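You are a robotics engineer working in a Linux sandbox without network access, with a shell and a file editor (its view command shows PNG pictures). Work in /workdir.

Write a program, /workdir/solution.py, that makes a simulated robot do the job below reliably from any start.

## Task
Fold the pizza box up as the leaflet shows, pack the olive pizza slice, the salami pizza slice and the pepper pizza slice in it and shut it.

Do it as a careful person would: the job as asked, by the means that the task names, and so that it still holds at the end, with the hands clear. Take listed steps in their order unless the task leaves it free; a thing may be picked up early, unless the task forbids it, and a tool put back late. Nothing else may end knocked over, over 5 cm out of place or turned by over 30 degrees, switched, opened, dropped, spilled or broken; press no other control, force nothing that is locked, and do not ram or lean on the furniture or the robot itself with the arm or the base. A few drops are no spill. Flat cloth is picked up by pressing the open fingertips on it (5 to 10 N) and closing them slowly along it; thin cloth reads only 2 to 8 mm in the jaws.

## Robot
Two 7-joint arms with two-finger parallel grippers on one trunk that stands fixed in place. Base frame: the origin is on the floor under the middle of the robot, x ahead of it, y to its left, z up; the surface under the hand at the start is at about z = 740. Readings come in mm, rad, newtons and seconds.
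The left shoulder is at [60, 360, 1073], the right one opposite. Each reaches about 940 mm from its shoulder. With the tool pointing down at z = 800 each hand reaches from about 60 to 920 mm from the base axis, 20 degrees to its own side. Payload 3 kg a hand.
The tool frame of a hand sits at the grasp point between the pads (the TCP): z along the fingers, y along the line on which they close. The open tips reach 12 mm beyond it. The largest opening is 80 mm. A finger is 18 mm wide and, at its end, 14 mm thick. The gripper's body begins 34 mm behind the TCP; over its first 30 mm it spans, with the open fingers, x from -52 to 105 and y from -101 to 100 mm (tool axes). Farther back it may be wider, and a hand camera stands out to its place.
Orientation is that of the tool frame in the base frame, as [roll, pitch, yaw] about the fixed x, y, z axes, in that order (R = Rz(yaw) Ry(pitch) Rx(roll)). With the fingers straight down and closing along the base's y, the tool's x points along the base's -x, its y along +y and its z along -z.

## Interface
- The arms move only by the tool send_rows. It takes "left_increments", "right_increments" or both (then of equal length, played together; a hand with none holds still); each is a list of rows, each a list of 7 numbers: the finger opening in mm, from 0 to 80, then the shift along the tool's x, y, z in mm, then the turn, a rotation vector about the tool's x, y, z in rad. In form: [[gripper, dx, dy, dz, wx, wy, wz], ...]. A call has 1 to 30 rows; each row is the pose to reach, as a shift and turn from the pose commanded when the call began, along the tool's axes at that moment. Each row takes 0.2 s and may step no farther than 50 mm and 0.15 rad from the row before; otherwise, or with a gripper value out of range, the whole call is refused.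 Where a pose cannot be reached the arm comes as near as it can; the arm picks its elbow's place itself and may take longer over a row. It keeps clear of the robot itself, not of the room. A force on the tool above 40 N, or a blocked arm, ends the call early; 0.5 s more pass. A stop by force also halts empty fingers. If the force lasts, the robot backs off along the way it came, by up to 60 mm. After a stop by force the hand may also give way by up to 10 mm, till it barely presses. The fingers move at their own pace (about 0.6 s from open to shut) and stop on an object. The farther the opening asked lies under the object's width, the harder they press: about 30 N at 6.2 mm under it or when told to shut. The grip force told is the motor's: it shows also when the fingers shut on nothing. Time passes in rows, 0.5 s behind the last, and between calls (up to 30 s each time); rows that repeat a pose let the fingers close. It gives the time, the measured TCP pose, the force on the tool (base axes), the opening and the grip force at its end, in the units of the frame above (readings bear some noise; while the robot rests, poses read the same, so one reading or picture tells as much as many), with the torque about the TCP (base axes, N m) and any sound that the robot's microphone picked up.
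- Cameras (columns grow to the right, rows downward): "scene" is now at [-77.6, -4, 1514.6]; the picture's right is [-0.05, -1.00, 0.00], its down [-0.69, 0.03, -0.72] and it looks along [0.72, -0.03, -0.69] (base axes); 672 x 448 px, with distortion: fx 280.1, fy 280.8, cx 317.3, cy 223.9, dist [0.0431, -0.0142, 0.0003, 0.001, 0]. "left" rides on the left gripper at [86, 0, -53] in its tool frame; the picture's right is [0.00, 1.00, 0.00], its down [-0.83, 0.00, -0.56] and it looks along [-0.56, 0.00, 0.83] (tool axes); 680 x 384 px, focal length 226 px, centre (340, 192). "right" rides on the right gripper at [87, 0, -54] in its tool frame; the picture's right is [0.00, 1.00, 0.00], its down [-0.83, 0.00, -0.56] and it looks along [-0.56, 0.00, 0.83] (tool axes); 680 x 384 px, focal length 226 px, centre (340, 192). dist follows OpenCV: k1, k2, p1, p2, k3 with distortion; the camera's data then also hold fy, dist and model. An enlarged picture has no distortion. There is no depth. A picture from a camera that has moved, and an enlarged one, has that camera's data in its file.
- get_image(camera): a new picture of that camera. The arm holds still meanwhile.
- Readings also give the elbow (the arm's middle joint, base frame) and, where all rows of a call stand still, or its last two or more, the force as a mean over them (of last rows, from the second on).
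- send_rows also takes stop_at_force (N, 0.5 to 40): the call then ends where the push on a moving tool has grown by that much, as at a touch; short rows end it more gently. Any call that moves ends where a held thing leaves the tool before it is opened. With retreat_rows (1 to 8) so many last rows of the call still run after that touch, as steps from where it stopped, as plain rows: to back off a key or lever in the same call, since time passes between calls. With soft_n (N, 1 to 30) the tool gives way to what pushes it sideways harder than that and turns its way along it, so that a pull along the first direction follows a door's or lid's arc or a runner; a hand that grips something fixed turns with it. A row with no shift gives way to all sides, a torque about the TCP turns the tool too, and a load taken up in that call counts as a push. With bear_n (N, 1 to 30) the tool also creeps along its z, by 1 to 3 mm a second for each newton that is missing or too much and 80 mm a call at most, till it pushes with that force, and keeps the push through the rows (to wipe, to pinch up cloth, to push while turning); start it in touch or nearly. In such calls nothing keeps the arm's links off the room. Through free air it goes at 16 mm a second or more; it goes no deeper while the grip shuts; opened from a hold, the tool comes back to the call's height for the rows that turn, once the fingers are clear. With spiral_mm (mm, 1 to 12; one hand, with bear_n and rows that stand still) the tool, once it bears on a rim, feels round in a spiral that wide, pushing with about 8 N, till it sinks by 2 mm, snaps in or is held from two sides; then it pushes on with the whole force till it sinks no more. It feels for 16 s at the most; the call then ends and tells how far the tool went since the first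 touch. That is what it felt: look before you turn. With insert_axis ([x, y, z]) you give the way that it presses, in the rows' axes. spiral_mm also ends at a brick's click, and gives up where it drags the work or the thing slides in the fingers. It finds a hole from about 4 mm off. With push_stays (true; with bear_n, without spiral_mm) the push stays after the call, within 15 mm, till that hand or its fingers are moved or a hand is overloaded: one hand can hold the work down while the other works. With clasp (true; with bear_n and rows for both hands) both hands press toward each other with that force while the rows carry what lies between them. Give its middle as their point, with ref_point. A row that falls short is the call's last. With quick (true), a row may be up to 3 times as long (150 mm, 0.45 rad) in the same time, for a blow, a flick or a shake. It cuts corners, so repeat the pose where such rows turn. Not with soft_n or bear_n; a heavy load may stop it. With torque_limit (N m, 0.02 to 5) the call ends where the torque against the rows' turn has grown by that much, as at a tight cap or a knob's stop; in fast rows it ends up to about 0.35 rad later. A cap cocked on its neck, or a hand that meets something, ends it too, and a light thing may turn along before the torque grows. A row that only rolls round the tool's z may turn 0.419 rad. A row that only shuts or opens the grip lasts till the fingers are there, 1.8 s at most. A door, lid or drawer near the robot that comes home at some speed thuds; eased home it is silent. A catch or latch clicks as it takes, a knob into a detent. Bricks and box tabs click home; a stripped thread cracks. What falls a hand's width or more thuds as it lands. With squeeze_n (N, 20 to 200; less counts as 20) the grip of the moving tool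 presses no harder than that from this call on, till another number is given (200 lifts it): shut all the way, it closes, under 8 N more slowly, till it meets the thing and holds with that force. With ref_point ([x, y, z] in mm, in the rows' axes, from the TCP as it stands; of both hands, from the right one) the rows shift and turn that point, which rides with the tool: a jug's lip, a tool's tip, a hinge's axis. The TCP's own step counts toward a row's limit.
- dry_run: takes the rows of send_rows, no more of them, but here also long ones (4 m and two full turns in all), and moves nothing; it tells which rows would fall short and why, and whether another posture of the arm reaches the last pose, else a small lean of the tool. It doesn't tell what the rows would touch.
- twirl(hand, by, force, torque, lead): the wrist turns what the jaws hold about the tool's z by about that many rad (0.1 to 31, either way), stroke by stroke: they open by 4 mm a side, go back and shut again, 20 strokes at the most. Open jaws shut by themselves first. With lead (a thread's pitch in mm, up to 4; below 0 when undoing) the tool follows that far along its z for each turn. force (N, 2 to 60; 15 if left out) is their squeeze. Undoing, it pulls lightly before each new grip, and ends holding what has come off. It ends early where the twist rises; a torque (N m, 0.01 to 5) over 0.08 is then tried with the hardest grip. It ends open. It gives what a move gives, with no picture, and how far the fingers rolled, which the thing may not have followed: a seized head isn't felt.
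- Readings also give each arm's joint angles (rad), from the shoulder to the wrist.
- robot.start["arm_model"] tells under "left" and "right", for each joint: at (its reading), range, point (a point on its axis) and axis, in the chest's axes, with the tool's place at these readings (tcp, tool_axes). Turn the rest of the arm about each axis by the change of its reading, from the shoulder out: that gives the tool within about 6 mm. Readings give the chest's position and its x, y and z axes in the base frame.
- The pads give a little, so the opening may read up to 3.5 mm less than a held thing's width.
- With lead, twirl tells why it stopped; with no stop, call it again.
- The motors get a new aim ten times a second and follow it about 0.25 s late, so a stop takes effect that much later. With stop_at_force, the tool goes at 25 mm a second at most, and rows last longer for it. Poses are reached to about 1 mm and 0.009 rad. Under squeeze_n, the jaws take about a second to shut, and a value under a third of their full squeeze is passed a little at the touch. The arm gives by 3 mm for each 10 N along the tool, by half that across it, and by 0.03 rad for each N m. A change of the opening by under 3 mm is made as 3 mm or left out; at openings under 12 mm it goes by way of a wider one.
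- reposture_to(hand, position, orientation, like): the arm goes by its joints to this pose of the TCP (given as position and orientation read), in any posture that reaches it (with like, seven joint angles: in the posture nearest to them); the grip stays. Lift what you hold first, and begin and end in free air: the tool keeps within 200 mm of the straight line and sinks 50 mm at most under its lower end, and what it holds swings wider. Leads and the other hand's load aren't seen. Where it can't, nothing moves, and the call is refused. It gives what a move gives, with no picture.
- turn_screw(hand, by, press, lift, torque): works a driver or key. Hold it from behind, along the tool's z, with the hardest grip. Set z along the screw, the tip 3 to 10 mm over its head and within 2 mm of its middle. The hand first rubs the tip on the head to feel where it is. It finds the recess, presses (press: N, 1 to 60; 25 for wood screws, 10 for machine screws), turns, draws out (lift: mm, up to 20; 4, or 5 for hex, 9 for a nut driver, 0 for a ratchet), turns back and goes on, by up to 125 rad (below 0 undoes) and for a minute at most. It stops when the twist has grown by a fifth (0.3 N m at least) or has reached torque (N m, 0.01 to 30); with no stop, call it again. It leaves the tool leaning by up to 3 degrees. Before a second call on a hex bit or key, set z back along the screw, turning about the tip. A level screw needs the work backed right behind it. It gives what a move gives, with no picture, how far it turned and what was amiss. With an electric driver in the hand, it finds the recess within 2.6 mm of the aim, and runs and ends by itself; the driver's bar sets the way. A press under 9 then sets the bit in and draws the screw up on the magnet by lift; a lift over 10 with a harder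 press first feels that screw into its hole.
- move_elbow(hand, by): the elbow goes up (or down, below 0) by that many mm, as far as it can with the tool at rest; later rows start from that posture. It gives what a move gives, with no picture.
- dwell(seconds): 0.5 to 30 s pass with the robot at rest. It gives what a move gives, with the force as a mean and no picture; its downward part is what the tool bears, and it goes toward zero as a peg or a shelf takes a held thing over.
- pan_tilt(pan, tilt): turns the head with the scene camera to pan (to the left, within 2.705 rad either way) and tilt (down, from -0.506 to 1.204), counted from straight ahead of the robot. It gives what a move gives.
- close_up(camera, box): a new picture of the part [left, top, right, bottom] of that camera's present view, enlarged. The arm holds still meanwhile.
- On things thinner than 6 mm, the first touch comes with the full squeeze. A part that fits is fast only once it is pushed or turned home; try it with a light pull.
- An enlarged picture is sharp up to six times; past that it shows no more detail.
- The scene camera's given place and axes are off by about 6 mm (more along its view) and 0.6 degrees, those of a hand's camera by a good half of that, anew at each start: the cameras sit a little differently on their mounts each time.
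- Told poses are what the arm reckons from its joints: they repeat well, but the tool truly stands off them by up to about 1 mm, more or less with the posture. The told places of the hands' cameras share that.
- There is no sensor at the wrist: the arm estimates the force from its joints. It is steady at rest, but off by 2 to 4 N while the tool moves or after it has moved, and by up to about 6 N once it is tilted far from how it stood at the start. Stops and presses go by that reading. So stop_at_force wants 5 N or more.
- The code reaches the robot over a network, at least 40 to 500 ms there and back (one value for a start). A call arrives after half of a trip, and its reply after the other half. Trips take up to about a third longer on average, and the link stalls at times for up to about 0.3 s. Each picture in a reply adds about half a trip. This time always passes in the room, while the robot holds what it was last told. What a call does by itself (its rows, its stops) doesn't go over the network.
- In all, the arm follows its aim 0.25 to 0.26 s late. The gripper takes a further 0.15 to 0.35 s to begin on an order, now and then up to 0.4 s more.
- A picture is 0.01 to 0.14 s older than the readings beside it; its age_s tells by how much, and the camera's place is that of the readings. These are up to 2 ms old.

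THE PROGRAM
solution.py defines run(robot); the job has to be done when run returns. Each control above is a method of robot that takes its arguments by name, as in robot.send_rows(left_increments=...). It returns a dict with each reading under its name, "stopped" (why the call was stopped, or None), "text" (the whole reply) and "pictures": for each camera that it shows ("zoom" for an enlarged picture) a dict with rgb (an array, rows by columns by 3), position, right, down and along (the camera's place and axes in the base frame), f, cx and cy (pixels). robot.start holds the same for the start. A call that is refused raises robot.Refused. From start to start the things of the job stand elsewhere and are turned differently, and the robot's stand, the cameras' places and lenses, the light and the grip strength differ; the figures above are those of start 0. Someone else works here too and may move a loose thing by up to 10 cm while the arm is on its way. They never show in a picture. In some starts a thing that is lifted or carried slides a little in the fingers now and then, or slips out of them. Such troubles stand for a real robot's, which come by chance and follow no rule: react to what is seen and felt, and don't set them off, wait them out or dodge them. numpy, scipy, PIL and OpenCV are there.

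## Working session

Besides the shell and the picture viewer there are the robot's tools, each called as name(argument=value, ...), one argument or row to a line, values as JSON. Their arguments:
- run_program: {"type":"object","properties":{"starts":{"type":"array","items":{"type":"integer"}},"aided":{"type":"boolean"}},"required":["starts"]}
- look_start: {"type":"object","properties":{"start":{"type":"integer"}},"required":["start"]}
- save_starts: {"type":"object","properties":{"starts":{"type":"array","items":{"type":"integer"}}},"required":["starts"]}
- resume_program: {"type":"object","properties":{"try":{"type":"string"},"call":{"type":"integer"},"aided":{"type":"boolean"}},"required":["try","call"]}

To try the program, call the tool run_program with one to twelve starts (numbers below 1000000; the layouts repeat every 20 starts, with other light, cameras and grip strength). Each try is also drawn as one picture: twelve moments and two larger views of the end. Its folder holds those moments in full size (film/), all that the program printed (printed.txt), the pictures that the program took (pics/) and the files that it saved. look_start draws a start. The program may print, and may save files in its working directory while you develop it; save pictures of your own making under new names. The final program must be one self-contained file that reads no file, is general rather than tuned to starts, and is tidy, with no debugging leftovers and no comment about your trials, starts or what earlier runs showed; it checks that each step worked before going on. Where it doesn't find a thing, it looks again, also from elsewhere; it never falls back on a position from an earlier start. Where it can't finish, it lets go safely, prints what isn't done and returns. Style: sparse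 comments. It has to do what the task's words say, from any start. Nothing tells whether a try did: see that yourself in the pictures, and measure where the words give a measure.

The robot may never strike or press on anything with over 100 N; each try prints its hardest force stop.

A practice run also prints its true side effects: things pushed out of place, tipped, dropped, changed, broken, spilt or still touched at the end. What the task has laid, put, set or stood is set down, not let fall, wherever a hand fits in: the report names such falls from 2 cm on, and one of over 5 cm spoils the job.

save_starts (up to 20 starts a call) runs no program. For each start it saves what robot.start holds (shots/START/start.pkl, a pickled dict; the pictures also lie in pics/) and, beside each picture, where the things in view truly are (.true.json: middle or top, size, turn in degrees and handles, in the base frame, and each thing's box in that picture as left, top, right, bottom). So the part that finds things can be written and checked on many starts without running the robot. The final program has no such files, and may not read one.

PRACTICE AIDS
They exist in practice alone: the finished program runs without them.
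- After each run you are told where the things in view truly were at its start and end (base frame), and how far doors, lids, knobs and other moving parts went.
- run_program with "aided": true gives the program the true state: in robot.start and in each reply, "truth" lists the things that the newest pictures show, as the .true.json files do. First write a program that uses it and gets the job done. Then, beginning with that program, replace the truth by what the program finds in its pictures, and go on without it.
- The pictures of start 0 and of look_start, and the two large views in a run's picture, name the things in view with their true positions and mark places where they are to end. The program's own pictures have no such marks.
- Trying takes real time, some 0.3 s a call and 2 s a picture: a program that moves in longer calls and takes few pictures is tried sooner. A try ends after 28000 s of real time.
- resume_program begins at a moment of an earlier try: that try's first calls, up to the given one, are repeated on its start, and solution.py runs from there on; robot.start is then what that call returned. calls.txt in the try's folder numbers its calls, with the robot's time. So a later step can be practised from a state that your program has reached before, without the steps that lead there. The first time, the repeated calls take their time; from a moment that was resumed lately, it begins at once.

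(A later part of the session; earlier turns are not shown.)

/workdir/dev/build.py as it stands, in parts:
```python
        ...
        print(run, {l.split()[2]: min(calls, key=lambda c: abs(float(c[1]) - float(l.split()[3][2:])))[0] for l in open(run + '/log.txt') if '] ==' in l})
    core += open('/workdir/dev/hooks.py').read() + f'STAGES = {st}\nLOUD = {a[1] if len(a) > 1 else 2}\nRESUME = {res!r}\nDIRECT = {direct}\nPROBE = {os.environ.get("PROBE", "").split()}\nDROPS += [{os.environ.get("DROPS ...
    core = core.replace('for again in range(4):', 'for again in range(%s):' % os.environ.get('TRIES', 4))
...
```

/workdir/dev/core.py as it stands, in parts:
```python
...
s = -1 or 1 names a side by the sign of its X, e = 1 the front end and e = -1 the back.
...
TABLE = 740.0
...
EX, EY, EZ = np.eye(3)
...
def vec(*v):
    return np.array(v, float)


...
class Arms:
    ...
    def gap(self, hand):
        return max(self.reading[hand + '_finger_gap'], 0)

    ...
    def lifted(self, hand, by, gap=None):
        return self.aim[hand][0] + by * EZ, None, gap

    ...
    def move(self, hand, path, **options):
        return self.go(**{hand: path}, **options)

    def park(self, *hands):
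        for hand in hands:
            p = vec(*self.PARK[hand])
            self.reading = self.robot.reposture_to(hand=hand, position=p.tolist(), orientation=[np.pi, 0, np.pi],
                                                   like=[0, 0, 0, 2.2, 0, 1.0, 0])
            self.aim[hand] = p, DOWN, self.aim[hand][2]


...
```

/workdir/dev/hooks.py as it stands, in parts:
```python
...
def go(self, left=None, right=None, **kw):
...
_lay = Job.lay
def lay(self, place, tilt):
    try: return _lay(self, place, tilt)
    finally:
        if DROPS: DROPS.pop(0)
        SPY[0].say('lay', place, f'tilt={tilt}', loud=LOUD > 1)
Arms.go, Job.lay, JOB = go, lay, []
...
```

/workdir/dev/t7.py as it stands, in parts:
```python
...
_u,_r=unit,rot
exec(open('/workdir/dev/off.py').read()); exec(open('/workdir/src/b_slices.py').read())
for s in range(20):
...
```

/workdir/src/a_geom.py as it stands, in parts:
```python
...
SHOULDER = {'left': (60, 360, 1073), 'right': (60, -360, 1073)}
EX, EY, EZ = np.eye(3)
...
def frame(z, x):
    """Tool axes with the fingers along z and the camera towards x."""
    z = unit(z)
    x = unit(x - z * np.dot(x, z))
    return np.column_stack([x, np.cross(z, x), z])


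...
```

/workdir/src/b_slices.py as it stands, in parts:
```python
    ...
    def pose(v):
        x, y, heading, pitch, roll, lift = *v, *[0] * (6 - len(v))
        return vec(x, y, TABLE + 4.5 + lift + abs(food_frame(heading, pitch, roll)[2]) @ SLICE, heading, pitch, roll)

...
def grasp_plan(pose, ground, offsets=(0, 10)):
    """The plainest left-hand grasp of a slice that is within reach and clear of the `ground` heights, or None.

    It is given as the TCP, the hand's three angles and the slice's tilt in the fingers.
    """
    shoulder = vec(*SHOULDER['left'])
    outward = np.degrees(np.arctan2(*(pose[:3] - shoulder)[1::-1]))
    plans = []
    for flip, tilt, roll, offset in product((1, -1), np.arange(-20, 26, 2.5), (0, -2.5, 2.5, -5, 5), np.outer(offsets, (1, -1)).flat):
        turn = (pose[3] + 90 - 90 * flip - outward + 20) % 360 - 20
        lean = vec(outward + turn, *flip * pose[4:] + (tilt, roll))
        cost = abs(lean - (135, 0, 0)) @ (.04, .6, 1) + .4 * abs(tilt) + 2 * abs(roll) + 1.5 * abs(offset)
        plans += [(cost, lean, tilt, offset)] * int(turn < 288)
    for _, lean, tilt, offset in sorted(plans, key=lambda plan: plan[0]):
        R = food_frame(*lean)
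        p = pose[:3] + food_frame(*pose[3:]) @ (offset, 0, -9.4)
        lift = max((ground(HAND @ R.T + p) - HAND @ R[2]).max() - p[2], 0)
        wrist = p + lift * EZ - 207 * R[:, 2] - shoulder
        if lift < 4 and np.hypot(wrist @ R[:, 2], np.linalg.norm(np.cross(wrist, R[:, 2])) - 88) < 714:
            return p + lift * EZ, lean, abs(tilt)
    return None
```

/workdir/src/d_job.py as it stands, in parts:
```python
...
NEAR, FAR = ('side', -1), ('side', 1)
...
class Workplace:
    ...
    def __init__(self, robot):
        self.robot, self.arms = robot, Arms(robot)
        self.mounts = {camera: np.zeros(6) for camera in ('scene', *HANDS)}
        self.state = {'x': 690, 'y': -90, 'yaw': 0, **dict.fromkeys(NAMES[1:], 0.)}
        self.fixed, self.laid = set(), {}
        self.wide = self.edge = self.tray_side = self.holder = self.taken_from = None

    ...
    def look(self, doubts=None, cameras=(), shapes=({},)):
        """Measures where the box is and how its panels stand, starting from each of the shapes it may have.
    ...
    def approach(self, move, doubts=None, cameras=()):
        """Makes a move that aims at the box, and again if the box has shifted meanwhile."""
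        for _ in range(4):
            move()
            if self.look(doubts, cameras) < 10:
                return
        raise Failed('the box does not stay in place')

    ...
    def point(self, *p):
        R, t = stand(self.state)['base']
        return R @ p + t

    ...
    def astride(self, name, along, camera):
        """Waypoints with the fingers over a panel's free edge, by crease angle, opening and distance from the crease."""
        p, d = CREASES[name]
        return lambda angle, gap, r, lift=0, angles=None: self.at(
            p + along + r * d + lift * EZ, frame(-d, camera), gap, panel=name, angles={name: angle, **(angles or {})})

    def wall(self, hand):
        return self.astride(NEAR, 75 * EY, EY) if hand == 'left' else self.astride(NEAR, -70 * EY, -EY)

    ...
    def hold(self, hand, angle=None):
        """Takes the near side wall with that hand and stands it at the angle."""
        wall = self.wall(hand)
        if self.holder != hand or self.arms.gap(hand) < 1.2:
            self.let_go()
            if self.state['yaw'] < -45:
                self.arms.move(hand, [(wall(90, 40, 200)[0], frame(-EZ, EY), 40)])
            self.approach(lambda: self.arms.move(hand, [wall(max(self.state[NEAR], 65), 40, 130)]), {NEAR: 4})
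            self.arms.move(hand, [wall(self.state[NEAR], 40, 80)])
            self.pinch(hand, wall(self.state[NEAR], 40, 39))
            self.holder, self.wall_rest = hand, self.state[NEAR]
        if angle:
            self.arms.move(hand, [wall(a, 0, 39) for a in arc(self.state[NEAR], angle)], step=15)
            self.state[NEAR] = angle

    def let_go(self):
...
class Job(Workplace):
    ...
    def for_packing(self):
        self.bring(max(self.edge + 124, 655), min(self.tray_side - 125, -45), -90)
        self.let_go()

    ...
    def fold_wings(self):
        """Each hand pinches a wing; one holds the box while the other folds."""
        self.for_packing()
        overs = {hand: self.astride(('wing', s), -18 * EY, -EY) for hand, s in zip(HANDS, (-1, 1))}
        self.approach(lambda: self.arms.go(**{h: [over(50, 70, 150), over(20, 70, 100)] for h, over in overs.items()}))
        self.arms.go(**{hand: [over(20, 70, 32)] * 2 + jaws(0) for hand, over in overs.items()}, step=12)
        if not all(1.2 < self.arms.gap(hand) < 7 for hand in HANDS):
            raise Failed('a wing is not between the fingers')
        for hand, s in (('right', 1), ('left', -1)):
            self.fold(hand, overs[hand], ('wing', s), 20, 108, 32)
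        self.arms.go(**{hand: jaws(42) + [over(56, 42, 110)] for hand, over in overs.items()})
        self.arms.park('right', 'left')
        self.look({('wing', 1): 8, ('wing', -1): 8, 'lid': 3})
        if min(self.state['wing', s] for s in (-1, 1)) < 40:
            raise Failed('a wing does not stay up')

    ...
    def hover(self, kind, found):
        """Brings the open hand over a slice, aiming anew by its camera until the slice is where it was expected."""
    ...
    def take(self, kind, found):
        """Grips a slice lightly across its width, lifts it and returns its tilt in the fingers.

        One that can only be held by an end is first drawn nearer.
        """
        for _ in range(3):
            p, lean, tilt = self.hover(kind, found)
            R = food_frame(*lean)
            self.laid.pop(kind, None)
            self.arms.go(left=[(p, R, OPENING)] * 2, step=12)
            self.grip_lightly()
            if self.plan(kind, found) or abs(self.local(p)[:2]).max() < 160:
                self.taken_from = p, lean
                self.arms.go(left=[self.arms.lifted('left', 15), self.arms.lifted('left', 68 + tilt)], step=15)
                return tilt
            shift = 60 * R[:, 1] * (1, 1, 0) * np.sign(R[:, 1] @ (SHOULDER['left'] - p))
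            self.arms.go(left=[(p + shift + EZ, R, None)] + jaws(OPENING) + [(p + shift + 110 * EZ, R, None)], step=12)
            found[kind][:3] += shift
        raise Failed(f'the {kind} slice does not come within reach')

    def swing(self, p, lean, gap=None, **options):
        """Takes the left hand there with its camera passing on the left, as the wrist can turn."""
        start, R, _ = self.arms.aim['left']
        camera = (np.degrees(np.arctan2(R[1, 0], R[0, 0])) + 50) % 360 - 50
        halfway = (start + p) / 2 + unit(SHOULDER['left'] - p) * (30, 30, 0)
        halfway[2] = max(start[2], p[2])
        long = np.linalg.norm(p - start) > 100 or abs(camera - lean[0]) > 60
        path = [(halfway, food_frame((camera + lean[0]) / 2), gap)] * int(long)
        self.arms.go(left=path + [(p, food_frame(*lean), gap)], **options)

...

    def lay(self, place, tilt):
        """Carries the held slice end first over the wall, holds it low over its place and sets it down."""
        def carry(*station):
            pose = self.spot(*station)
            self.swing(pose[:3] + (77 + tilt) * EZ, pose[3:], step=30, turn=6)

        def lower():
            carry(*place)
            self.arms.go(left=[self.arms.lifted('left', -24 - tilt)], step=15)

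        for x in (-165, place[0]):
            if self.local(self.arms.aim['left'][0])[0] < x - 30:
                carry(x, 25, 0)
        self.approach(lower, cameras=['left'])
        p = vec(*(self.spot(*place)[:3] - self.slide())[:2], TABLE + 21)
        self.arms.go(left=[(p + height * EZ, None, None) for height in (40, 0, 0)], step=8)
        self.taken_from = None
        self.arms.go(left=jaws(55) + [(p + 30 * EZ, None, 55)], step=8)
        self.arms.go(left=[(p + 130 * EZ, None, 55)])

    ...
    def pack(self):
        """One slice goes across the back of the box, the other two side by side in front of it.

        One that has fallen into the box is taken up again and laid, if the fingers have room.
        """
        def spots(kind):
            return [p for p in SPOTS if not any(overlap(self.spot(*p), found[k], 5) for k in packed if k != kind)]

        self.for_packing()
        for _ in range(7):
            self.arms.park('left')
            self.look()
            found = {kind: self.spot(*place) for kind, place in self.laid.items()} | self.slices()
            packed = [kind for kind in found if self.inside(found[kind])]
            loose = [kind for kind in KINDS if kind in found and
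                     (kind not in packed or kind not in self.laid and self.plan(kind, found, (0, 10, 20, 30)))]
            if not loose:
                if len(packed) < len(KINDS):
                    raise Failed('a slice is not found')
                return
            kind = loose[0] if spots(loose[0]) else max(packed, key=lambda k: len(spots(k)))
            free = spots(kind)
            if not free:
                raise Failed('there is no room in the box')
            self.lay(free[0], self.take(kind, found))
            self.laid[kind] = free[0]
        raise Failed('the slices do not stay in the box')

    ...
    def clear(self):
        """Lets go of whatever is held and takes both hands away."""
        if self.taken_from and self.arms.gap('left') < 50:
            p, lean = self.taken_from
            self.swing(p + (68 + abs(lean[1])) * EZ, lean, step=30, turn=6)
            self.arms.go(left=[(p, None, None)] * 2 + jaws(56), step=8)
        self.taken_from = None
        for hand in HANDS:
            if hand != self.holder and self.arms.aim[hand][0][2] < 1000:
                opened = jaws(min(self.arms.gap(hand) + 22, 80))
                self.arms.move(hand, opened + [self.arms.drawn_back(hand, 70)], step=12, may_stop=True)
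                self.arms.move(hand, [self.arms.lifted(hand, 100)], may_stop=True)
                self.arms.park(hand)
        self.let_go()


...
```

resume_program(
  try="072_start312",
  call=169,
  aided=true,
)

```text
start 312: the program ran to its end; ended at 573 s after 87 calls; force stops 0; side effects: none; picture: runs/080_start312/film.png
truly, at the start (base frame, mm): pizza box middle [678.0, -198.0, 741.0], turned 171.0 degrees; olive pizza slice middle [778.0, 232.0, 753.0], turned 103.0 degrees; pizza box inside top [678.0, -200.0, 743.0], turned 171.0 degrees; salami pizza slice middle [697.0, 209.0, 753.0], turned 106.0 degrees; pepper pizza slice middle [616.0, 185.0, 753.0], turned 109.0 degrees; pizza box right back ear middle [532.0, -309.0, 741.0], turned to 0.0 degrees (shut 90.0, open 0.0); pizza box back wall middle [658.0, -329.0, 741.0], turned to -0.0 degrees (shut 90.0, open 0.0); pizza box right side middle [552.0, -179.0, 741.0], turned to 0.0 degrees (shut 90.0, open 0.0); pizza tray middle [697.0, 209.0, 745.0], turned 106.0 degrees; pizza box right lid wing middle [521.0, -440.0, 741.0], turned to 0.0 degrees (shut 90.0, open 0.0); pizza box lid middle [638.0, -454.0, 741.0], turned to 0.0 degrees (shut 90.0, open 0.0); pizza box left back ear middle [783.0, -348.0, 741.0], turned to 0.0 degrees (shut 90.0, open 0.0); pizza box left side middle [804.0, -218.0, 741.0], turned to 0.0 degrees (shut 90.0, open 0.0); pizza box right front ear middle [573.0, -48.0, 741.0], turned to -0.0 degrees (shut 90.0, open 0.0); pizza box front wall middle [699.0, -68.0, 741.0], turned to -0.0 degrees (shut 90.0, open 0.0); pizza box left lid wing middle [753.0, -476.0, 741.0], turned to 0.0 degrees (shut 90.0, open 0.0)
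truly, at the end (base frame, mm): pizza box middle [679.0, -329.0, 741.0], turned 92.0 degrees; olive pizza slice middle [718.0, 110.0, 749.0], turned 116.0 degrees; pizza box inside top [677.0, -329.0, 743.0], turned 92.0 degrees; salami pizza slice middle [695.0, 235.0, 753.0], turned 108.0 degrees; pepper pizza slice middle [618.0, 207.0, 753.0], turned 113.0 degrees; pizza box lid flap middle [384.0, -339.0, 905.0], turned to 99.9 degrees (shut 90.0, open 0.0); pizza box left lid wing middle [458.0, -446.0, 842.0], turned to 51.9 degrees (shut 90.0, open 0.0); pizza box right side middle [675.0, -227.0, 767.0], turned to 89.1 degrees (shut 90.0, open 0.0); pizza box lid middle [447.0, -337.0, 827.0], turned to 12.4 degrees (shut 90.0, open 0.0); pizza box right back ear middle [573.0, -260.0, 767.0], turned to 89.2 degrees (shut 90.0, open 0.0); pizza box wall top middle [782.0, -326.0, 793.0], turned to 89.4 degrees (shut 90.0, open 0.0); pizza box right lid wing middle [451.0, -228.0, 842.0], turned to 51.7 degrees (shut 90.0, open 0.0); pizza box inner wall middle [779.0, -326.0, 768.0], turned to 89.8 degrees (shut 90.0, open 0.0); pizza box front wall middle [786.0, -326.0, 767.0], turned to 89.4 degrees (shut 90.0, open 0.0); pizza box leaflet middle [976.0, -160.0, 873.0], turned -93.0 degrees; pizza box left back ear middle [578.0, -406.0, 767.0], turned to 88.8 degrees (shut 90.0, open 0.0)
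truly, parts that move: pizza box right back ear turns from 90 (shut) to 0 (open) degrees: 0 at the start, 0 to 89.3 on the way, 89.2 at the end; pizza box back wall turns from 90 (shut) to 0 (open) degrees: -0 at the start, -0 to 26.2 on the way, 26.2 at the end; pizza box right side turns from 90 (shut) to 0 (open) degrees: 0 at the start, 0 to 89.1 on the way, 89.1 at the end; pizza box right lid wing turns from 90 (shut) to 0 (open) degrees: 0 at the start, 0 to 51.9 on the way, 51.7 at the end; pizza box lid turns from 90 (shut) to 0 (open) degrees: 0 at the start, 0 to 13.5 on the way, 12.4 at the end; pizza box left back ear turns from 90 (shut) to 0 (open) degrees: 0 at the start, 0 to 88.9 on the way, 88.8 at the end; pizza box left side turns from 90 (shut) to 0 (open) degrees: 0 at the start, 0 to 89.3 on the way, 89.3 at the end; pizza box right front ear turns from 90 (shut) to 0 (open) degrees: -0 at the start, -0 to 89.6 on the way, 89.6 at the end
.087 rad)
pack: a pose is out of reach
FAIL3 n=47 ([679.0, -329.0, 741.0], 92.0, 0) [('o', ([-437.,   55.,    9.]), 116.0, 0), ('s', ([-563.,   36.,   13.]), 108.0, 0), ('p', ([-537.,  -42.,   13.]), 113.0, 0)]
   ! left hand OOR: row 5 (row 5: the arm is stretched; short by 12.0 mm and 0.0 rad)
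   ! left hand OOR: row 1 (row 1: the arm is stretched; short by 23.0 mm and 0.0 rad)
   ! left hand OOR: row 14 (row 14: the arm is stretched; short by 38.0 mm and 0.087 rad)
pack: a pose is out of reach
FAIL4 n=55 ([679.0, -329.0, 741.0], 92.0, 0) [('o', ([-437.,   55.,    9.]), 116.0, 0), ('s', ([-563.,   36.,   13.]), 108.0, 0), ('p', ([-538.,  -42.,   13.]), 113.0, 0)]
   ! left hand OOR: row 6 (row 6: the arm is stretched; short by 12.0 mm and 0.0 rad)
   ! left hand OOR: row 1 (row 1: the arm is stretched; short by 23.0 mm and 0.0 rad)
   ! left hand OOR: row 14 (row 14: the arm is stretched; short by 38.0 mm and 0.087 rad)
pack: a pose is out of reach
FAIL5 n=63 ([679.0, -329.0, 741.0], 92.0, 0) [('o', ([-437.,   55.,    9.]), 116.0, 0), ('s', ([-563.,   36.,   13.]), 108.0, 0), ('p', ([-538.,  -42.,   13.]), 113.0, 0)]
   ! left hand OOR: row 5 (row 5: the arm is stretched; short by 12.0 mm and 0.0 rad)
   ! left hand OOR: row 1 (row 1: the arm is stretched; short by 23.0 mm and 0.0 rad)
   ! left hand OOR: row 14 (row 14: the arm is stretched; short by 38.0 mm and 0.087 rad)
pack: a pose is out of reach
FAIL6 n=71 ([679.0, -329.0, 741.0], 92.0, 0) [('o', ([-437.,   55.,    9.]), 116.0, 0), ('s', ([-563.,   36.,   13.]), 108.0, 0), ('p', ([-538.,  -42.,   13.]), 113.0, 0)]
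   ! left hand OOR: row 5 (row 5: the arm is stretched; short by 12.0 mm and 0.0 rad)
   ! left hand OOR: row 1 (row 1: the arm is stretched; short by 23.0 mm and 0.0 rad)
   ! left hand OOR: row 14 (row 14: the arm is stretched; short by 38.0 mm and 0.087 rad)
pack: a pose is out of reach
FAIL7 n=79 ([679.0, -329.0, 741.0], 92.0, 0) [('o', ([-437.,   55.,    9.]), 116.0, 0), ('s', ([-563.,   36.,   13.]), 108.0, 0), ('p', ([-538.,  -42.,   13.]), 113.0, 0)]
   ! left hand OOR: row 5 (row 5: the arm is stretched; short by 12.0 mm and 0.0 rad)
   ! left hand OOR: row 1 (row 1: the arm is stretched; short by 21.0 mm and 0.0 rad)
   ! left hand OOR: row 14 (row 14: the arm is stretched; short by 38.0 mm and 0.087 rad)
pack: a pose is out of reach
ABORT pack Failed() [('attempt', 1406)] [0.579, 1.199, 0.255, 0.447, -0.236, 1.508, -0.593] [-0.12, -0.358, -0.021, 2.482, -0.009, 1.019, -0.131]
```

```bash
cd /workdir && head -70 runs/080_start312/log.txt | cut -c1-230; ls runs/080_start312/pics | head -30
```

```text
[2] L1 pack (659,-46,-90) d=(0.5,-0.9,-0.0) tilt=0 ok=0.86 n=1 front=90 top=88 inner=91 back=26 lid=14/14 flap=101/100 sn=89/89 wn=51/52 enF=90 enB=90/89 sf=90/89 wf=50/52 efF=90 efB=90/89 3.6s 
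[3] S1 slices o[ 1.4 -0.8 -2.4]0 [0. 0.]/0 s[ 2.1 -1.  -2.4]0 [0. 0.]/0 p[ 2.9 -0.3 -2.4]0 [0. 0.]/0
[4] S2 slices
[5]   mv [('l', 12, ([780. , 230.7, 869.9]), ([ 0.9, -1. , -0.3]), 60.0, 0.0)] 414.9
[6] S3 hover o[ 0.2 -0.8 -2.4]0 [0. 0.]/0 s[ 0.1 -1.2 -2.4]-0 [0. 0.]/0
[6] S4 hover s[ 0.2 -1.1 -2.4]-0 [0. 0.]/0 o[ 0.4 -0.9 -2.4]0 [0. 0.]/0
[7]   mv [('l', 2, ([779.3, 230.8, 804.9]), ([0.3, 0.7, 1.8]), 60.0, 0.0)] 416.6
[8] S5 hover o[ 0.  -1.8 -2.4]-0 [0. 0.]/0 s[-0.5 -1.6 -2.4]-0 [0. 0.]/0
[8] S6 hover o[-0.  -2.  -2.4]-0 [0. 0.]/0 s[-0.5 -1.6 -2.4]-0 [0. 0.]/0
[9]   mv [('l', 5, ([777.8, 230.3, 759.6]), ([ 0.2, -0.1,  0.3]), 60.0, 0.1)] 418.6
[10]   mv [('l', 1, ([777.9, 230.3, 759.8]), ([ 0.1, -0.1,  0.3]), 52.0, 0.1)] 419.9
[11]   mv [('l', 1, ([777.9, 230.3, 759.8]), ([ 0.2, -0.2,  0.3]), 46.4, 1.4)] 421.2
[12]   mv [('l', 1, ([777.9, 230.3, 759.8]), ([ 0.2, -0.2,  0.3]), 46.4, 1.1)] 422.1
[13]   mv [('l', 1, ([777.9, 230.3, 759.8]), ([ 0.1, -0.2,  0.4]), 46.4, 1.6)] 423.0
[14]   mv [('l', 5, ([777.7, 230. , 828.5]), ([0.1, 0.4, 0.9]), 46.8, 2.4)] 424.7
[15]   mv [('l', 6, ([683.6, 119.8, 828.3]), ([ 1.1, -1.2, -1.9]), 46.8, 2.7)] 426.6
[16]   mv [('l', 6, ([663. ,  60.4, 828.2]), ([ 0.2,  0.4, -0.2]), 58.0, 0.0)] 428.9
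[18]   mv [('l', 1, ([663.1,  60.4, 828.4]), ([ 0.4,  0.6, -0.2]), 44.8, 1.4)] 431.5
[18] DROP at [-106.4    4.1   88. ]
[19]   mv [('l', 5, ([683.6, -46. , 828.4]), ([0.1, 1.3, 1.2]), 44.8, 1.4)] 433.2
[20]   mv [('l', 3, ([598. , -46.2, 827.9]), ([ 0. ,  0.3, -1.3]), 44.4, 0.7)] 434.5
[21]   mv [('l', 2, ([598.3, -46.5, 803.6]), ([-0.5, -1.6,  0.6]), 44.8, 1.5)] 435.6
[23] L2 approach (659,-176,-96) d=(-0.2,-0.5,-0.6) tilt=0 ok=0.86 n=2 front=90/89 top=88/89 inner=91/90 back=25/26 lid=14/12 flap=101 sn=89/89 wn=52/52 enF=90 enB=90/89 sf=90/89 wf=51 efF=90/90 efB=90/89 4.2s 
[24]   mv [('l', 5, ([ 598.5, -169.7,  828.2]), ([-1.6,  0.3, -0.3]), 44.8, 1.1)] 442.0
[25]   mv [('l', 2, ([ 598.5, -169.9,  803.3]), ([ 0.4, -0.3, -1. ]), 44.8, 1.4)] 443.1
[27] L3 approach (674,-287,-89) d=(0.2,-0.3,-0.1) tilt=0 ok=0.90 n=2 front=90/89 top=88/89 inner=91/90 back=25/26 lid=14/12 flap=101/100 sn=89/89 wn=52/52 enF=90 enB=90/89 sf=90 wf=51/52 efF=90 efB=90/89 3.4s 
[28]   mv [('l', 5, ([ 598.4, -240.6,  827.8]), ([ 1.2, -0.5,  1.8]), 44.8, 1.7)] 448.7
[28]    ! left hand OOR: row 4 (row 4: the arm is stretched; short by 22.0 mm and 0.017 rad)
[28] lay (0, -60, 0) tilt=0.0
[29] FAIL1 n=29 ([679.0, -329.0, 741.0], 92.0, 0) [('o', ([-85., -74.,  42.]), 90.0, 41), ('s', ([-496.,   30.,   13.]), 106.0, 0), ('p', ([-473.,  -51.,   13.]), 109.0, 0)]
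[30]   mv [('l', 18, ([778.6, 229.6, 828.4]), ([ 0.4, -1.1,  0.3]), 44.4, 0.2)] 453.6
[31]   mv [('l', 13, ([779.2, 230.2, 760.3]), ([0.3, 0.4, 0.6]), 56.4, 0.1)] 457.1
[32]   mv [('l', 9, ([778.9, 230.1, 829.8]), ([ 1. , -1.1, -0.9]), 78.4, 0.0)] 460.0
[33]   mv [('l', 3, ([778.4, 230.4, 930.3]), ([ 0. , -0.2, -0.7]), 78.4, 0.0)] 461.3
[37] L4 attempt (678,-329,-88) d=(-1.0,0.1,-0.1) tilt=0 ok=0.89 n=3 front=90 top=88/89 inner=91 back=26/26 lid=14/12 flap=100/100 sn=89/89 wn=52/52 enF=90 enB=90/89 sf=90/89 wf=53/52 efF=90 efB=90/89 5.0s 
[38]   mv [('l', 16, ([ 699.4, -122.3,  962.8]), ([-0.4,  0. , -0.7]), 40.4, 0.1)] 473.6
[38]    ! left hand OOR: row 14 (row 14: the arm is stretched; short by 38.0 mm and 0.087 rad)
[39] FAIL2 n=39 ([679.0, -329.0, 741.0], 92.0, 0) [('o', ([-437.,   55.,    9.]), 116.0, 0), ('s', ([-563.,   36.,   13.]), 108.0, 0), ('p', ([-538.,  -42.,   13.]), 113.0, 0)]
[40]   mv [('l', 9, ([ 697.2, -121.4,  974.8]), ([ 0. ,  0.1, -0.2]), 62.4, 0.1)] 476.1
[40]    ! left hand OOR: row 5 (row 5: the arm is stretched; short by 12.0 mm and 0.0 rad)
[41]   mv [('l', 3, ([ 695.3, -120.9,  996.4]), ([-0.1, -1.2,  0.4]), 62.4, 0.0)] 477.2
[41]    ! left hand OOR: row 1 (row 1: the arm is stretched; short by 12.0 mm and 0.0 rad)
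[45] L5 attempt (678,-329,-88) d=(-1.0,0.2,-0.1) tilt=0 ok=0.88 n=3 front=90 top=88/89 inner=91 back=26/26 lid=14/12 flap=100/100 sn=89/89 wn=51/52 enF=90 enB=90/89 sf=90/89 wf=53/52 efF=90 efB=90/89 4.1s 
[46]   mv [('l', 16, ([ 698.7, -122.6,  962.9]), ([0. , 0.1, 0.2]), 40.4, 0.1)] 490.2
[46]    ! left hand OOR: row 14 (row 14: the arm is stretched; short by 38.0 mm and 0.087 rad)
[47] FAIL3 n=47 ([679.0, -329.0, 741.0], 92.0, 0) [('o', ([-437.,   55.,    9.]), 116.0, 0), ('s', ([-563.,   36.,   13.]), 108.0, 0), ('p', ([-537.,  -42.,   13.]), 113.0, 0)]
[48]   mv [('l', 9, ([ 698. , -120.9,  975. ]), ([-0.3, -0.7, -0.7]), 62.4, 0.0)] 492.8
[48]    ! left hand OOR: row 5 (row 5: the arm is stretched; short by 12.0 mm and 0.0 rad)
[49]   mv [('l', 3, ([ 695.9, -120.6,  984.8]), ([ 0.3, -1. , -1.8]), 62.4, 0.1)] 493.7
[49]    ! left hand OOR: row 1 (row 1: the arm is stretched; short by 23.0 mm and 0.0 rad)
[53] L6 attempt (678,-329,-88) d=(-1.1,0.0,-0.1) tilt=0 ok=0.87 n=3 front=90 top=88/89 inner=91 back=26/26 lid=14/12 flap=100/100 sn=89/89 wn=51/52 enF=90 enB=90/89 sf=90/89 wf=53/52 efF=90 efB=90/89 4.2s 
[54]   mv [('l', 16, ([ 699.2, -121.7,  962.7]), ([-0.4, -0.6,  1.9]), 40.4, 0.0)] 506.8
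[54]    ! left hand OOR: row 14 (row 14: the arm is stretched; short by 38.0 mm and 0.087 rad)
[55] FAIL4 n=55 ([679.0, -329.0, 741.0], 92.0, 0) [('o', ([-437.,   55.,    9.]), 116.0, 0), ('s', ([-563.,   36.,   13.]), 108.0, 0), ('p', ([-538.,  -42.,   13.]), 113.0, 0)]
[56]   mv [('l', 9, ([ 697.9, -120. ,  987.3]), ([-1.3, -0.9,  0. ]), 62.4, 0.0)] 509.3
[56]    ! left hand OOR: row 6 (row 6: the arm is stretched; short by 12.0 mm and 0.0 rad)
[57]   mv [('l', 3, ([ 696.3, -118.9,  997.6]), ([ 0.6, -0.9,  0.1]), 62.4, 0.0)] 510.2
[57]    ! left hand OOR: row 1 (row 1: the arm is stretched; short by 23.0 mm and 0.0 rad)
[61] L7 attempt (678,-329,-88) d=(-1.0,0.1,-0.1) tilt=0 ok=0.88 n=3 front=90 top=88/89 inner=91 back=26/26 lid=14/12 flap=100/100 sn=89/89 wn=51/52 enF=90 enB=90/89 sf=90/89 wf=53/52 efF=90 efB=90/89 4.1s 
[62]   mv [('l', 16, ([ 698.9, -122.5,  963. ]), ([ 0. ,  0.6, -1. ]), 40.4, 0.1)] 523.3
[62]    ! left hand OOR: row 14 (row 14: the arm is stretched; short by 38.0 mm and 0.087 rad)
[63] FAIL5 n=63 ([679.0, -329.0, 741.0], 92.0, 0) [('o', ([-437.,   55.,    9.]), 116.0, 0), ('s', ([-563.,   36.,   13.]), 108.0, 0), ('p', ([-538.,  -42.,   13.]), 113.0, 0)]
[64]   mv [('l', 9, ([ 697.9, -121.1,  974.9]), ([-0.2, -0.2, -1.2]), 62.4, 0.1)] 525.8
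[64]    ! left hand OOR: row 5 (row 5: the arm is stretched; short by 12.0 mm and 0.0 rad)
[65]   mv [('l', 3, ([ 695.9, -120.4,  984.9]), ([-1.3, -1. , -0.7]), 62.4, 0.1)] 526.7
[65]    ! left hand OOR: row 1 (row 1: the arm is stretched; short by 23.0 mm and 0.0 rad)
[69] L8 attempt (678,-329,-88) d=(-1.1,0.1,-0.1) tilt=0 ok=0.88 n=3 front=90 top=88/89 inner=91 back=26/26 lid=14/12 flap=100/100 sn=89/89 wn=51/52 enF=90 enB=90/89 sf=90/89 wf=53/52 efF=90 efB=90/89 4.2s 
[70]   mv [('l', 16, ([ 699. , -121.2,  963.6]), ([-1.1, -0.9,  0.6]), 40.4, 0.1)] 539.7
[70]    ! left hand OOR: row 14 (row 14: the arm is stretched; short by 38.0 mm and 0.087 rad)
[71] FAIL6 n=71 ([679.0, -329.0, 741.0], 92.0, 0) [('o', ([-437.,   55.,    9.]), 116.0, 0), ('s', ([-563.,   36.,   13.]), 108.0, 0), ('p', ([-538.,  -42.,   13.]), 113.0, 0)]
211_zoom.json
211_zoom.png
212_zoom.json
212_zoom.png
213_zoom.json
213_zoom.png
215_left.json
215_left.png
217_left.json
217_left.png
232_zoom.json
232_zoom.png
233_left.json
233_left.png
236_zoom.json
236_zoom.png
237_left.json
237_left.png
239_zoom.json
239_zoom.png
246_zoom.json
246_zoom.png
247_left.json
247_left.png
248_right.json
248_right.png
250_zoom.json
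250_zoom.png
255_zoom.json
255_zoom.png
```

View /workdir/runs/080_start312/film.png

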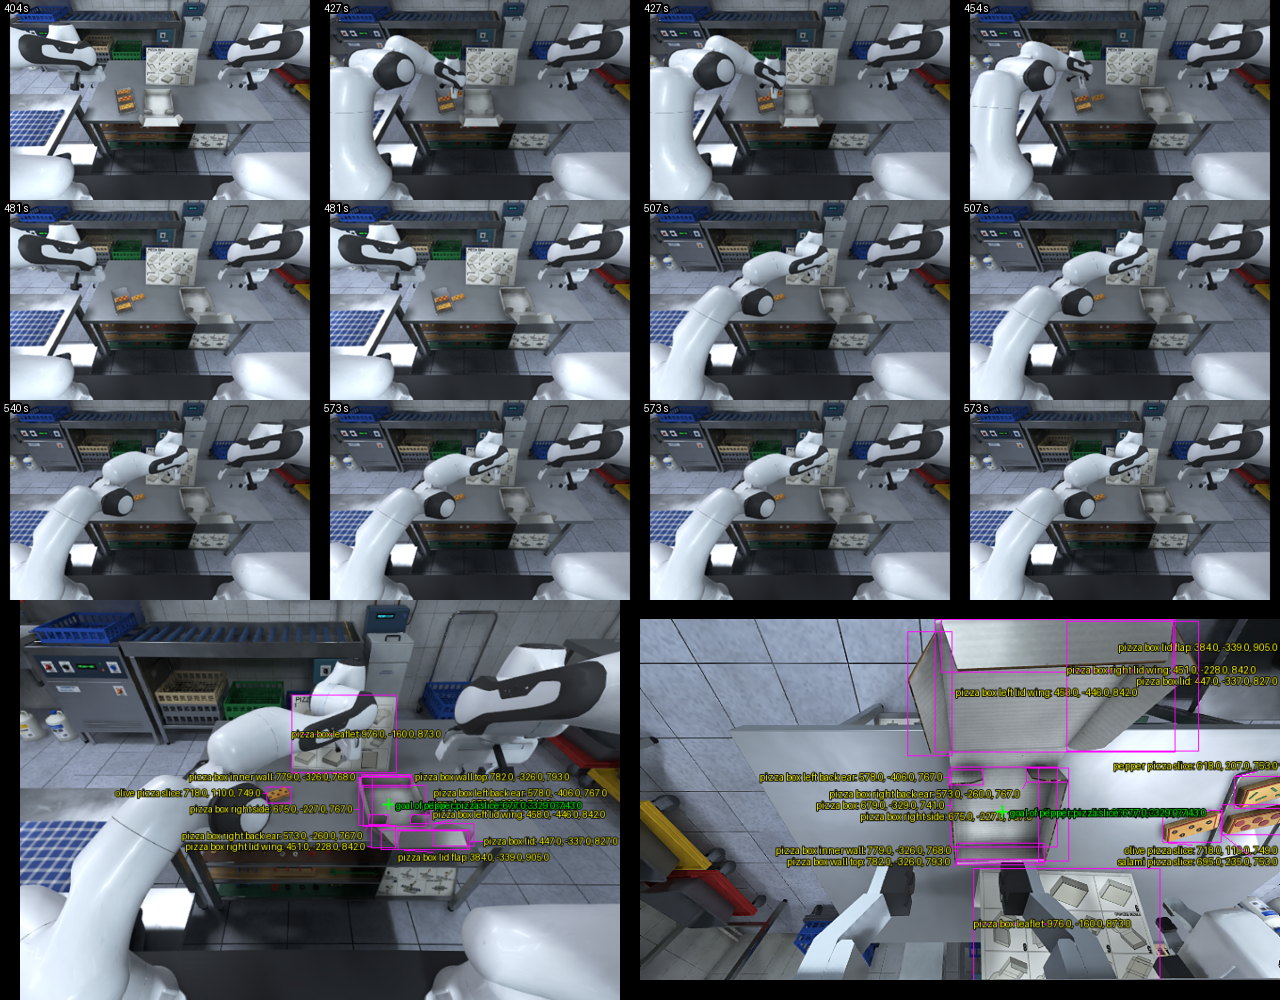

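```bash
cd /workdir && python3 - <<'E'
p='src/d_job.py'; s=open(p).read()
def rep(a,b):
    global s
    assert s.count(a)==1,(s.count(a),a); s=s.replace(a,b)
rep('''        """Grips a slice lightly across its width, lifts it and returns its tilt in the fingers.

        One that can only be held by an end is first drawn nearer.
        """
        for _ in range(3):
            p, lean, tilt = self.hover(kind, found)
''','''        """Grips a slice lightly across its width and lifts it. One that can only be held by an end is first drawn nearer."""
        for _ in range(3):
            p, lean = self.hover(kind, found)
''')
rep('''                self.arms.go(left=[self.arms.lifted('left', 15), self.arms.lifted('left', 68 + tilt)], step=15)
                return tilt
''','''                return self.hoist(p[2] - TABLE + 15, 88 + abs(found[kind][4]))
''')
rep('''    def swing(self, p, lean''','''    def hoist(self, *heights):
        self.arms.go(left=[(vec(*self.arms.aim['left'][0][:2], TABLE + z), None, None) for z in heights], step=15)

    def swing(self, p, lean''')
rep('''    def lay(self, place, tilt):''','''    def lay(self, place):''')
rep('''            self.swing(pose[:3] + (77 + tilt) * EZ, pose[3:], step=30, turn=6)

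        def lower():
            carry(*place)
            self.arms.go(left=[self.arms.lifted('left', -24 - tilt)], step=15)
''','''            self.swing(vec(*pose[:2], self.arms.aim['left'][0][2]), pose[3:], step=30, turn=6)

        def lower():
            # After a shift of the box the hand goes high, in case the slice hangs down and has hooked a wall.
            if self.arms.aim['left'][0][2] < TABLE + 70:
                self.hoist(160)
            carry(*place)
            self.hoist(64)
''')
rep('''        self.for_packing()
        for _ in range(7):
            self.arms.park('left')
            self.look()
''','''        for _ in range(7):
            self.for_packing()
            self.arms.park('left')
            self.look()
''')
rep('''            self.lay(free[0], self.take(kind, found))
''','''            self.take(kind, found)
            self.lay(free[0])
''')
rep('''            self.swing(p + (68 + abs(lean[1])) * EZ, lean, step=30, turn=6)
''','''            self.hoist(160)
            self.swing(vec(*p[:2], TABLE + 160), lean, step=30, turn=6)
''')
open(p,'w').write(s)
p='src/b_slices.py'; s=open(p).read()
rep('''    """The plainest left-hand grasp of a slice that is within reach and clear of the `ground` heights, or None.

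    It is given as the TCP, the hand's three angles and the slice's tilt in the fingers.
    """
''','''    """The TCP and angles of the plainest left-hand grasp that is within reach and clear of the `ground`, or None."""
''')
rep("plans += [(cost, lean, tilt, offset)]","plans += [(cost, lean, offset)]")
rep("for _, lean, tilt, offset in","for _, lean, offset in")
rep("return p + lift * EZ, lean, abs(tilt)","return p + lift * EZ, lean")
open(p,'w').write(s)
p='dev/hooks.py'; s=open(p).read()
rep("def lay(self, place, tilt):\n    try: return _lay(self, place, tilt)","def lay(self, place):\n    try: return _lay(self, place)")
rep("f'tilt={tilt}', ","")
open(p,'w').write(s)
E
DROPS="lambda x,y,z: x>-108, None, lambda x,y,z: x>-185, None, lambda x,y,z: x>-45, None" TRIES=6 python3 dev/build.py "pack+" 1 072_start312 fold_wings
```

```text
/workdir/runs/072_start312 {'survey': '18', 'fold_near_side': '40', 'fold_far_side': '56', 'fold_front_ears': '81', 'raise_front': '91', 'roll_front': '109', 'fold_back_ears': '132', 'raise_lid': '147', 'fold_flap': '155', 'fold_wings': '169', 'pack': '246', 'lower_lid': '259', 'shut': '268'}
```

resume_program(
  try="072_start312",
  call=169,
  aided=true,
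)

```text
start 312: the program ran to its end; ended at 545 s after 75 calls; force stops 2, the hardest at 41 N; side effects: pizza olive broken; olive pizza slice was let fall 2 cm into its place; picture: runs/081_start312/film.png
truly, at the start (base frame, mm): pizza box middle [678.0, -198.0, 741.0], turned 171.0 degrees; olive pizza slice middle [778.0, 232.0, 753.0], turned 103.0 degrees; pizza box inside top [678.0, -200.0, 743.0], turned 171.0 degrees; salami pizza slice middle [697.0, 209.0, 753.0], turned 106.0 degrees; pepper pizza slice middle [616.0, 185.0, 753.0], turned 109.0 degrees; pizza box right back ear middle [532.0, -309.0, 741.0], turned to 0.0 degrees (shut 90.0, open 0.0); pizza box back wall middle [658.0, -329.0, 741.0], turned to -0.0 degrees (shut 90.0, open 0.0); pizza box right side middle [552.0, -179.0, 741.0], turned to 0.0 degrees (shut 90.0, open 0.0); pizza tray middle [697.0, 209.0, 745.0], turned 106.0 degrees; pizza box right lid wing middle [521.0, -440.0, 741.0], turned to 0.0 degrees (shut 90.0, open 0.0); pizza box lid middle [638.0, -454.0, 741.0], turned to 0.0 degrees (shut 90.0, open 0.0); pizza box left back ear middle [783.0, -348.0, 741.0], turned to 0.0 degrees (shut 90.0, open 0.0); pizza box left side middle [804.0, -218.0, 741.0], turned to 0.0 degrees (shut 90.0, open 0.0); pizza box right front ear middle [573.0, -48.0, 741.0], turned to -0.0 degrees (shut 90.0, open 0.0); pizza box front wall middle [699.0, -68.0, 741.0], turned to -0.0 degrees (shut 90.0, open 0.0); pizza box left lid wing middle [753.0, -476.0, 741.0], turned to 0.0 degrees (shut 90.0, open 0.0)
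truly, at the end (base frame, mm): pizza box middle [652.0, -175.0, 741.0], turned 84.0 degrees; olive pizza slice middle [788.0, 226.0, 750.0], turned 102.0 degrees; pizza box inside top [650.0, -175.0, 743.0], turned 84.0 degrees; salami pizza slice middle [697.0, 209.0, 753.0], turned 106.0 degrees; pepper pizza slice middle [616.0, 186.0, 753.0], turned 109.0 degrees; pizza box right front ear middle [762.0, -114.0, 767.0], turned to 89.6 degrees (shut 90.0, open 0.0); pizza box wall top middle [754.0, -187.0, 793.0], turned to 89.4 degrees (shut 90.0, open 0.0); pizza box right side middle [663.0, -74.0, 767.0], turned to 89.1 degrees (shut 90.0, open 0.0); pizza box inner wall middle [751.0, -186.0, 768.0], turned to 89.8 degrees (shut 90.0, open 0.0); pizza box front wall middle [758.0, -187.0, 767.0], turned to 89.4 degrees (shut 90.0, open 0.0); pizza box right back ear middle [557.0, -90.0, 767.0], turned to 89.3 degrees (shut 90.0, open 0.0); pizza box left front ear middle [746.0, -259.0, 767.0], turned to 89.6 degrees (shut 90.0, open 0.0); pizza box leaflet middle [976.0, -160.0, 873.0], turned -93.0 degrees; pizza box left lid wing middle [416.0, -259.0, 841.0], turned to 51.9 degrees (shut 90.0, open 0.0); pizza box left side middle [640.0, -276.0, 767.0], turned to 89.3 degrees (shut 90.0, open 0.0); pizza box back wall middle [523.0, -160.0, 753.0], turned to 25.9 degrees (shut 90.0, open 0.0)
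truly, parts that move: pizza box right back ear turns from 90 (shut) to 0 (open) degrees: 0 at the start, 0 to 89.3 on the way, 89.3 at the end; pizza box back wall turns from 90 (shut) to 0 (open) degrees: -0 at the start, -0 to 26 on the way, 25.9 at the end; pizza box right side turns from 90 (shut) to 0 (open) degrees: 0 at the start, 0 to 89.1 on the way, 89.1 at the end; pizza box right lid wing turns from 90 (shut) to 0 (open) degrees: 0 at the start, 0 to 51.9 on the way, 51.8 at the end; pizza box lid turns from 90 (shut) to 0 (open) degrees: 0 at the start, 0 to 13.5 on the way, 12.4 at the end; pizza box left back ear turns from 90 (shut) to 0 (open) degrees: 0 at the start, 0 to 88.9 on the way, 88.8 at the end; pizza box left side turns from 90 (shut) to 0 (open) degrees: 0 at the start, 0 to 89.3 on the way, 89.3 at the end; pizza box right front ear turns from 90 (shut) to 0 (open) degrees: -0 at the start, -0 to 89.6 on the way, 89.6 at the end
 7 (left hand): the force on the tool passed its limit at 40 N (the readings
pack: stopped in row 7 (left hand): the force on the tool passed its limit at 40 N (the readings are from after the stop); the commanded pose is now the measured one
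FAIL1 n=32 ([652.0, -175.0, 741.0], 84.0, 0) [('o', ([  5., -59.,  55.]), 83.0, 72), ('s', ([-387.,   -0.,   13.]), 106.0, 0), ('p', ([-354.,  -78.,   13.]), 109.0, 0)]
   stop: stopped in row 19 (left hand): the force on the tool passed its limit at 41 N (the reading
pack: stopped in row 19 (left hand): the force on the tool passed its limit at 41 N (the readings are from after the stop); the commanded pose is now the measured one
FAIL2 n=36 ([652.0, -175.0, 741.0], 84.0, 0) [('o', ([-416.,   81.,   38.]), 103.0, 35), ('s', ([-387.,   -0.,   13.]), 106.0, 0), ('p', ([-355.,  -78.,   13.]), 109.0, 0)]
   ! left hand OOR: row 13 (row 13: the arm is stretched; short by 6.0 mm and 0.017 rad)
pack: a pose is out of reach
FAIL3 n=47 ([652.0, -175.0, 741.0], 84.0, 0) [('o', ([-413.,   92.,   10.]), 102.0, 0), ('s', ([-387.,    4.,   13.]), 106.0, 0), ('p', ([-355.,  -74.,   13.]), 109.0, 0)]
   ! left hand OOR: row 5 (row 5: the arm is stretched; short by 12.0 mm and 0.0 rad)
   ! left hand OOR: row 1 (row 1: the arm is stretched; short by 21.0 mm and 0.0 rad)
   ! left hand OOR: row 13 (row 13: the arm is stretched; short by 4.0 mm and 0.017 rad)
   ! left hand OOR: row 2 (row 2: the arm is stretched; short by 11.0 mm and 0.0 rad)
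pack: a pose is out of reach
FAIL4 n=59 ([652.0, -175.0, 741.0], 84.0, 0) [('o', ([-414.,   90.,   10.]), 102.0, 0), ('s', ([-387.,    1.,   13.]), 106.0, 0), ('p', ([-355.,  -77.,   13.]), 109.0, 0)]
   ! left hand OOR: row 3 (row 3: the arm is stretched; short by 22.0 mm and 0.0 rad)
   ! left hand OOR: row 13 (row 13: the arm is stretched; short by 5.0 mm and 0.017 rad)
pack: a pose is out of reach
FAIL5 n=67 ([652.0, -175.0, 741.0], 84.0, 0) [('o', ([-414.,   92.,   10.]), 102.0, 0), ('s', ([-387.,    4.,   13.]), 106.0, 0), ('p', ([-355.,  -74.,   13.]), 109.0, 0)]
   ! left hand OOR: row 5 (row 5: the arm is stretched; short by 11.0 mm and 0.0 rad)
   ! left hand OOR: row 1 (row 1: the arm is stretched; short by 22.0 mm and 0.0 rad)
   ! left hand OOR: row 13 (row 13: the arm is stretched; short by 5.0 mm and 0.017 rad)
pack: a pose is out of reach
ABORT pack Failed() [('attempt', 1407)] [0.518, 1.246, 0.237, 0.41, -0.222, 1.496, -0.942] [-0.12, -0.36, -0.019, 2.482, -0.009, 1.021, -0.131]
```

```bash
cd /workdir && python3 - <<'E'
p='src/d_job.py'; s=open(p).read()
def rep(a,b):
    global s
    assert s.count(a)==1,(s.count(a),a); s=s.replace(a,b)
rep('''        self.fixed, self.laid = set(), {}
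''','''        self.fixed, self.laid, self.handle = set(), {}, 75
''')
rep('''self.astride(NEAR, 75 * EY, EY) if hand''','''self.astride(NEAR, self.handle * EY, EY) if hand''')
rep('''        wall = self.wall(hand)
        if self.holder != hand or self.arms.gap(hand) < 1.2:
            self.let_go()
            if self.state['yaw'] < -45:
                self.arms.move(hand, [(wall(90, 40, 200)[0], frame(-EZ, EY), 40)])
            self.approach(lambda: self.arms.move(hand, [wall(max(self.state[NEAR], 65), 40, 130)]), {NEAR: 4})
''','''        def wall(*station):
            return self.wall(hand)(*station)

        def reach():
            self.handle = 75 if np.linalg.norm(self.point(-102, 75, 333) - SHOULDER['left']) < 785 else -40
            turning = self.state['yaw'] < -45 and self.arms.aim[hand][0][2] > 1000
            self.arms.move(hand, [(wall(90, 40, 200)[0], frame(-EZ, EY), 40)] * int(turning)
                           + [wall(max(self.state[NEAR], 65), 40, 130)])

        if self.holder != hand or self.arms.gap(hand) < 1.2:
            self.let_go()
            self.approach(reach, {NEAR: 4})
''')
open(p,'w').write(s)
E
grep -n "SHOULDER\b" src/a_geom.py; sed -n 1,60p src/a_geom.py
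```

```text
20:SHOULDER = {'left': (60, 360, 1073), 'right': (60, -360, 1073)}
"""Folds the pizza box, packs the three slices and shuts it.

Box frame: origin on the table under the middle of the base, Y to the front wall, z up.
s = -1 or 1 names a side by the sign of its X, e = 1 the front end and e = -1 the back.
Lengths are in mm, angles in degrees.
"""
import re
from contextlib import suppress
from functools import partial
from itertools import product

import cv2
import numpy as np
from scipy.optimize import least_squares
from scipy.spatial.transform import Rotation

TABLE = 740.0
HALF = 1.5  # half the card's thickness
HANDS = ('left', 'right')
SHOULDER = {'left': (60, 360, 1073), 'right': (60, -360, 1073)}
EX, EY, EZ = np.eye(3)


class Failed(Exception):
    pass


def vec(*v):
    return np.array(v, float)


def unit(v):
    v = np.asarray(v, float)
    return v / np.maximum(np.linalg.norm(v, axis=-1, keepdims=True), 1e-9)


def sin(a):
    return np.sin(np.radians(a))


def cos(a):
    return np.cos(np.radians(a))


def rot(axis, angle):
    return cv2.Rodrigues(unit(axis) * np.radians(angle))[0]


def frame(z, x):
    """Tool axes with the fingers along z and the camera towards x."""
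    z = unit(z)
    x = unit(x - z * np.dot(x, z))
    return np.column_stack([x, np.cross(z, x), z])


def arc(a, b, step=8):
    return list(np.linspace(a, b, max(int(np.ceil(abs(b - a) / step)), 1) + 1)[1:])


def grid(xs, ys, z):
```

```bash
cd /workdir && python3 - <<'E'
p='src/d_job.py'; s=open(p).read()
a="self.arms.aim[hand][0][2] > 1000\n            self.arms.move(hand, [(wall(90"
assert s.count(a)==1
s=s.replace(a,"self.arms.aim[hand][1][0, 0] < 0\n            self.arms.move(hand, [(wall(90")
open(p,'w').write(s)
E
python3 dev/build.py ":+" 1
```

```text
(no output)
```

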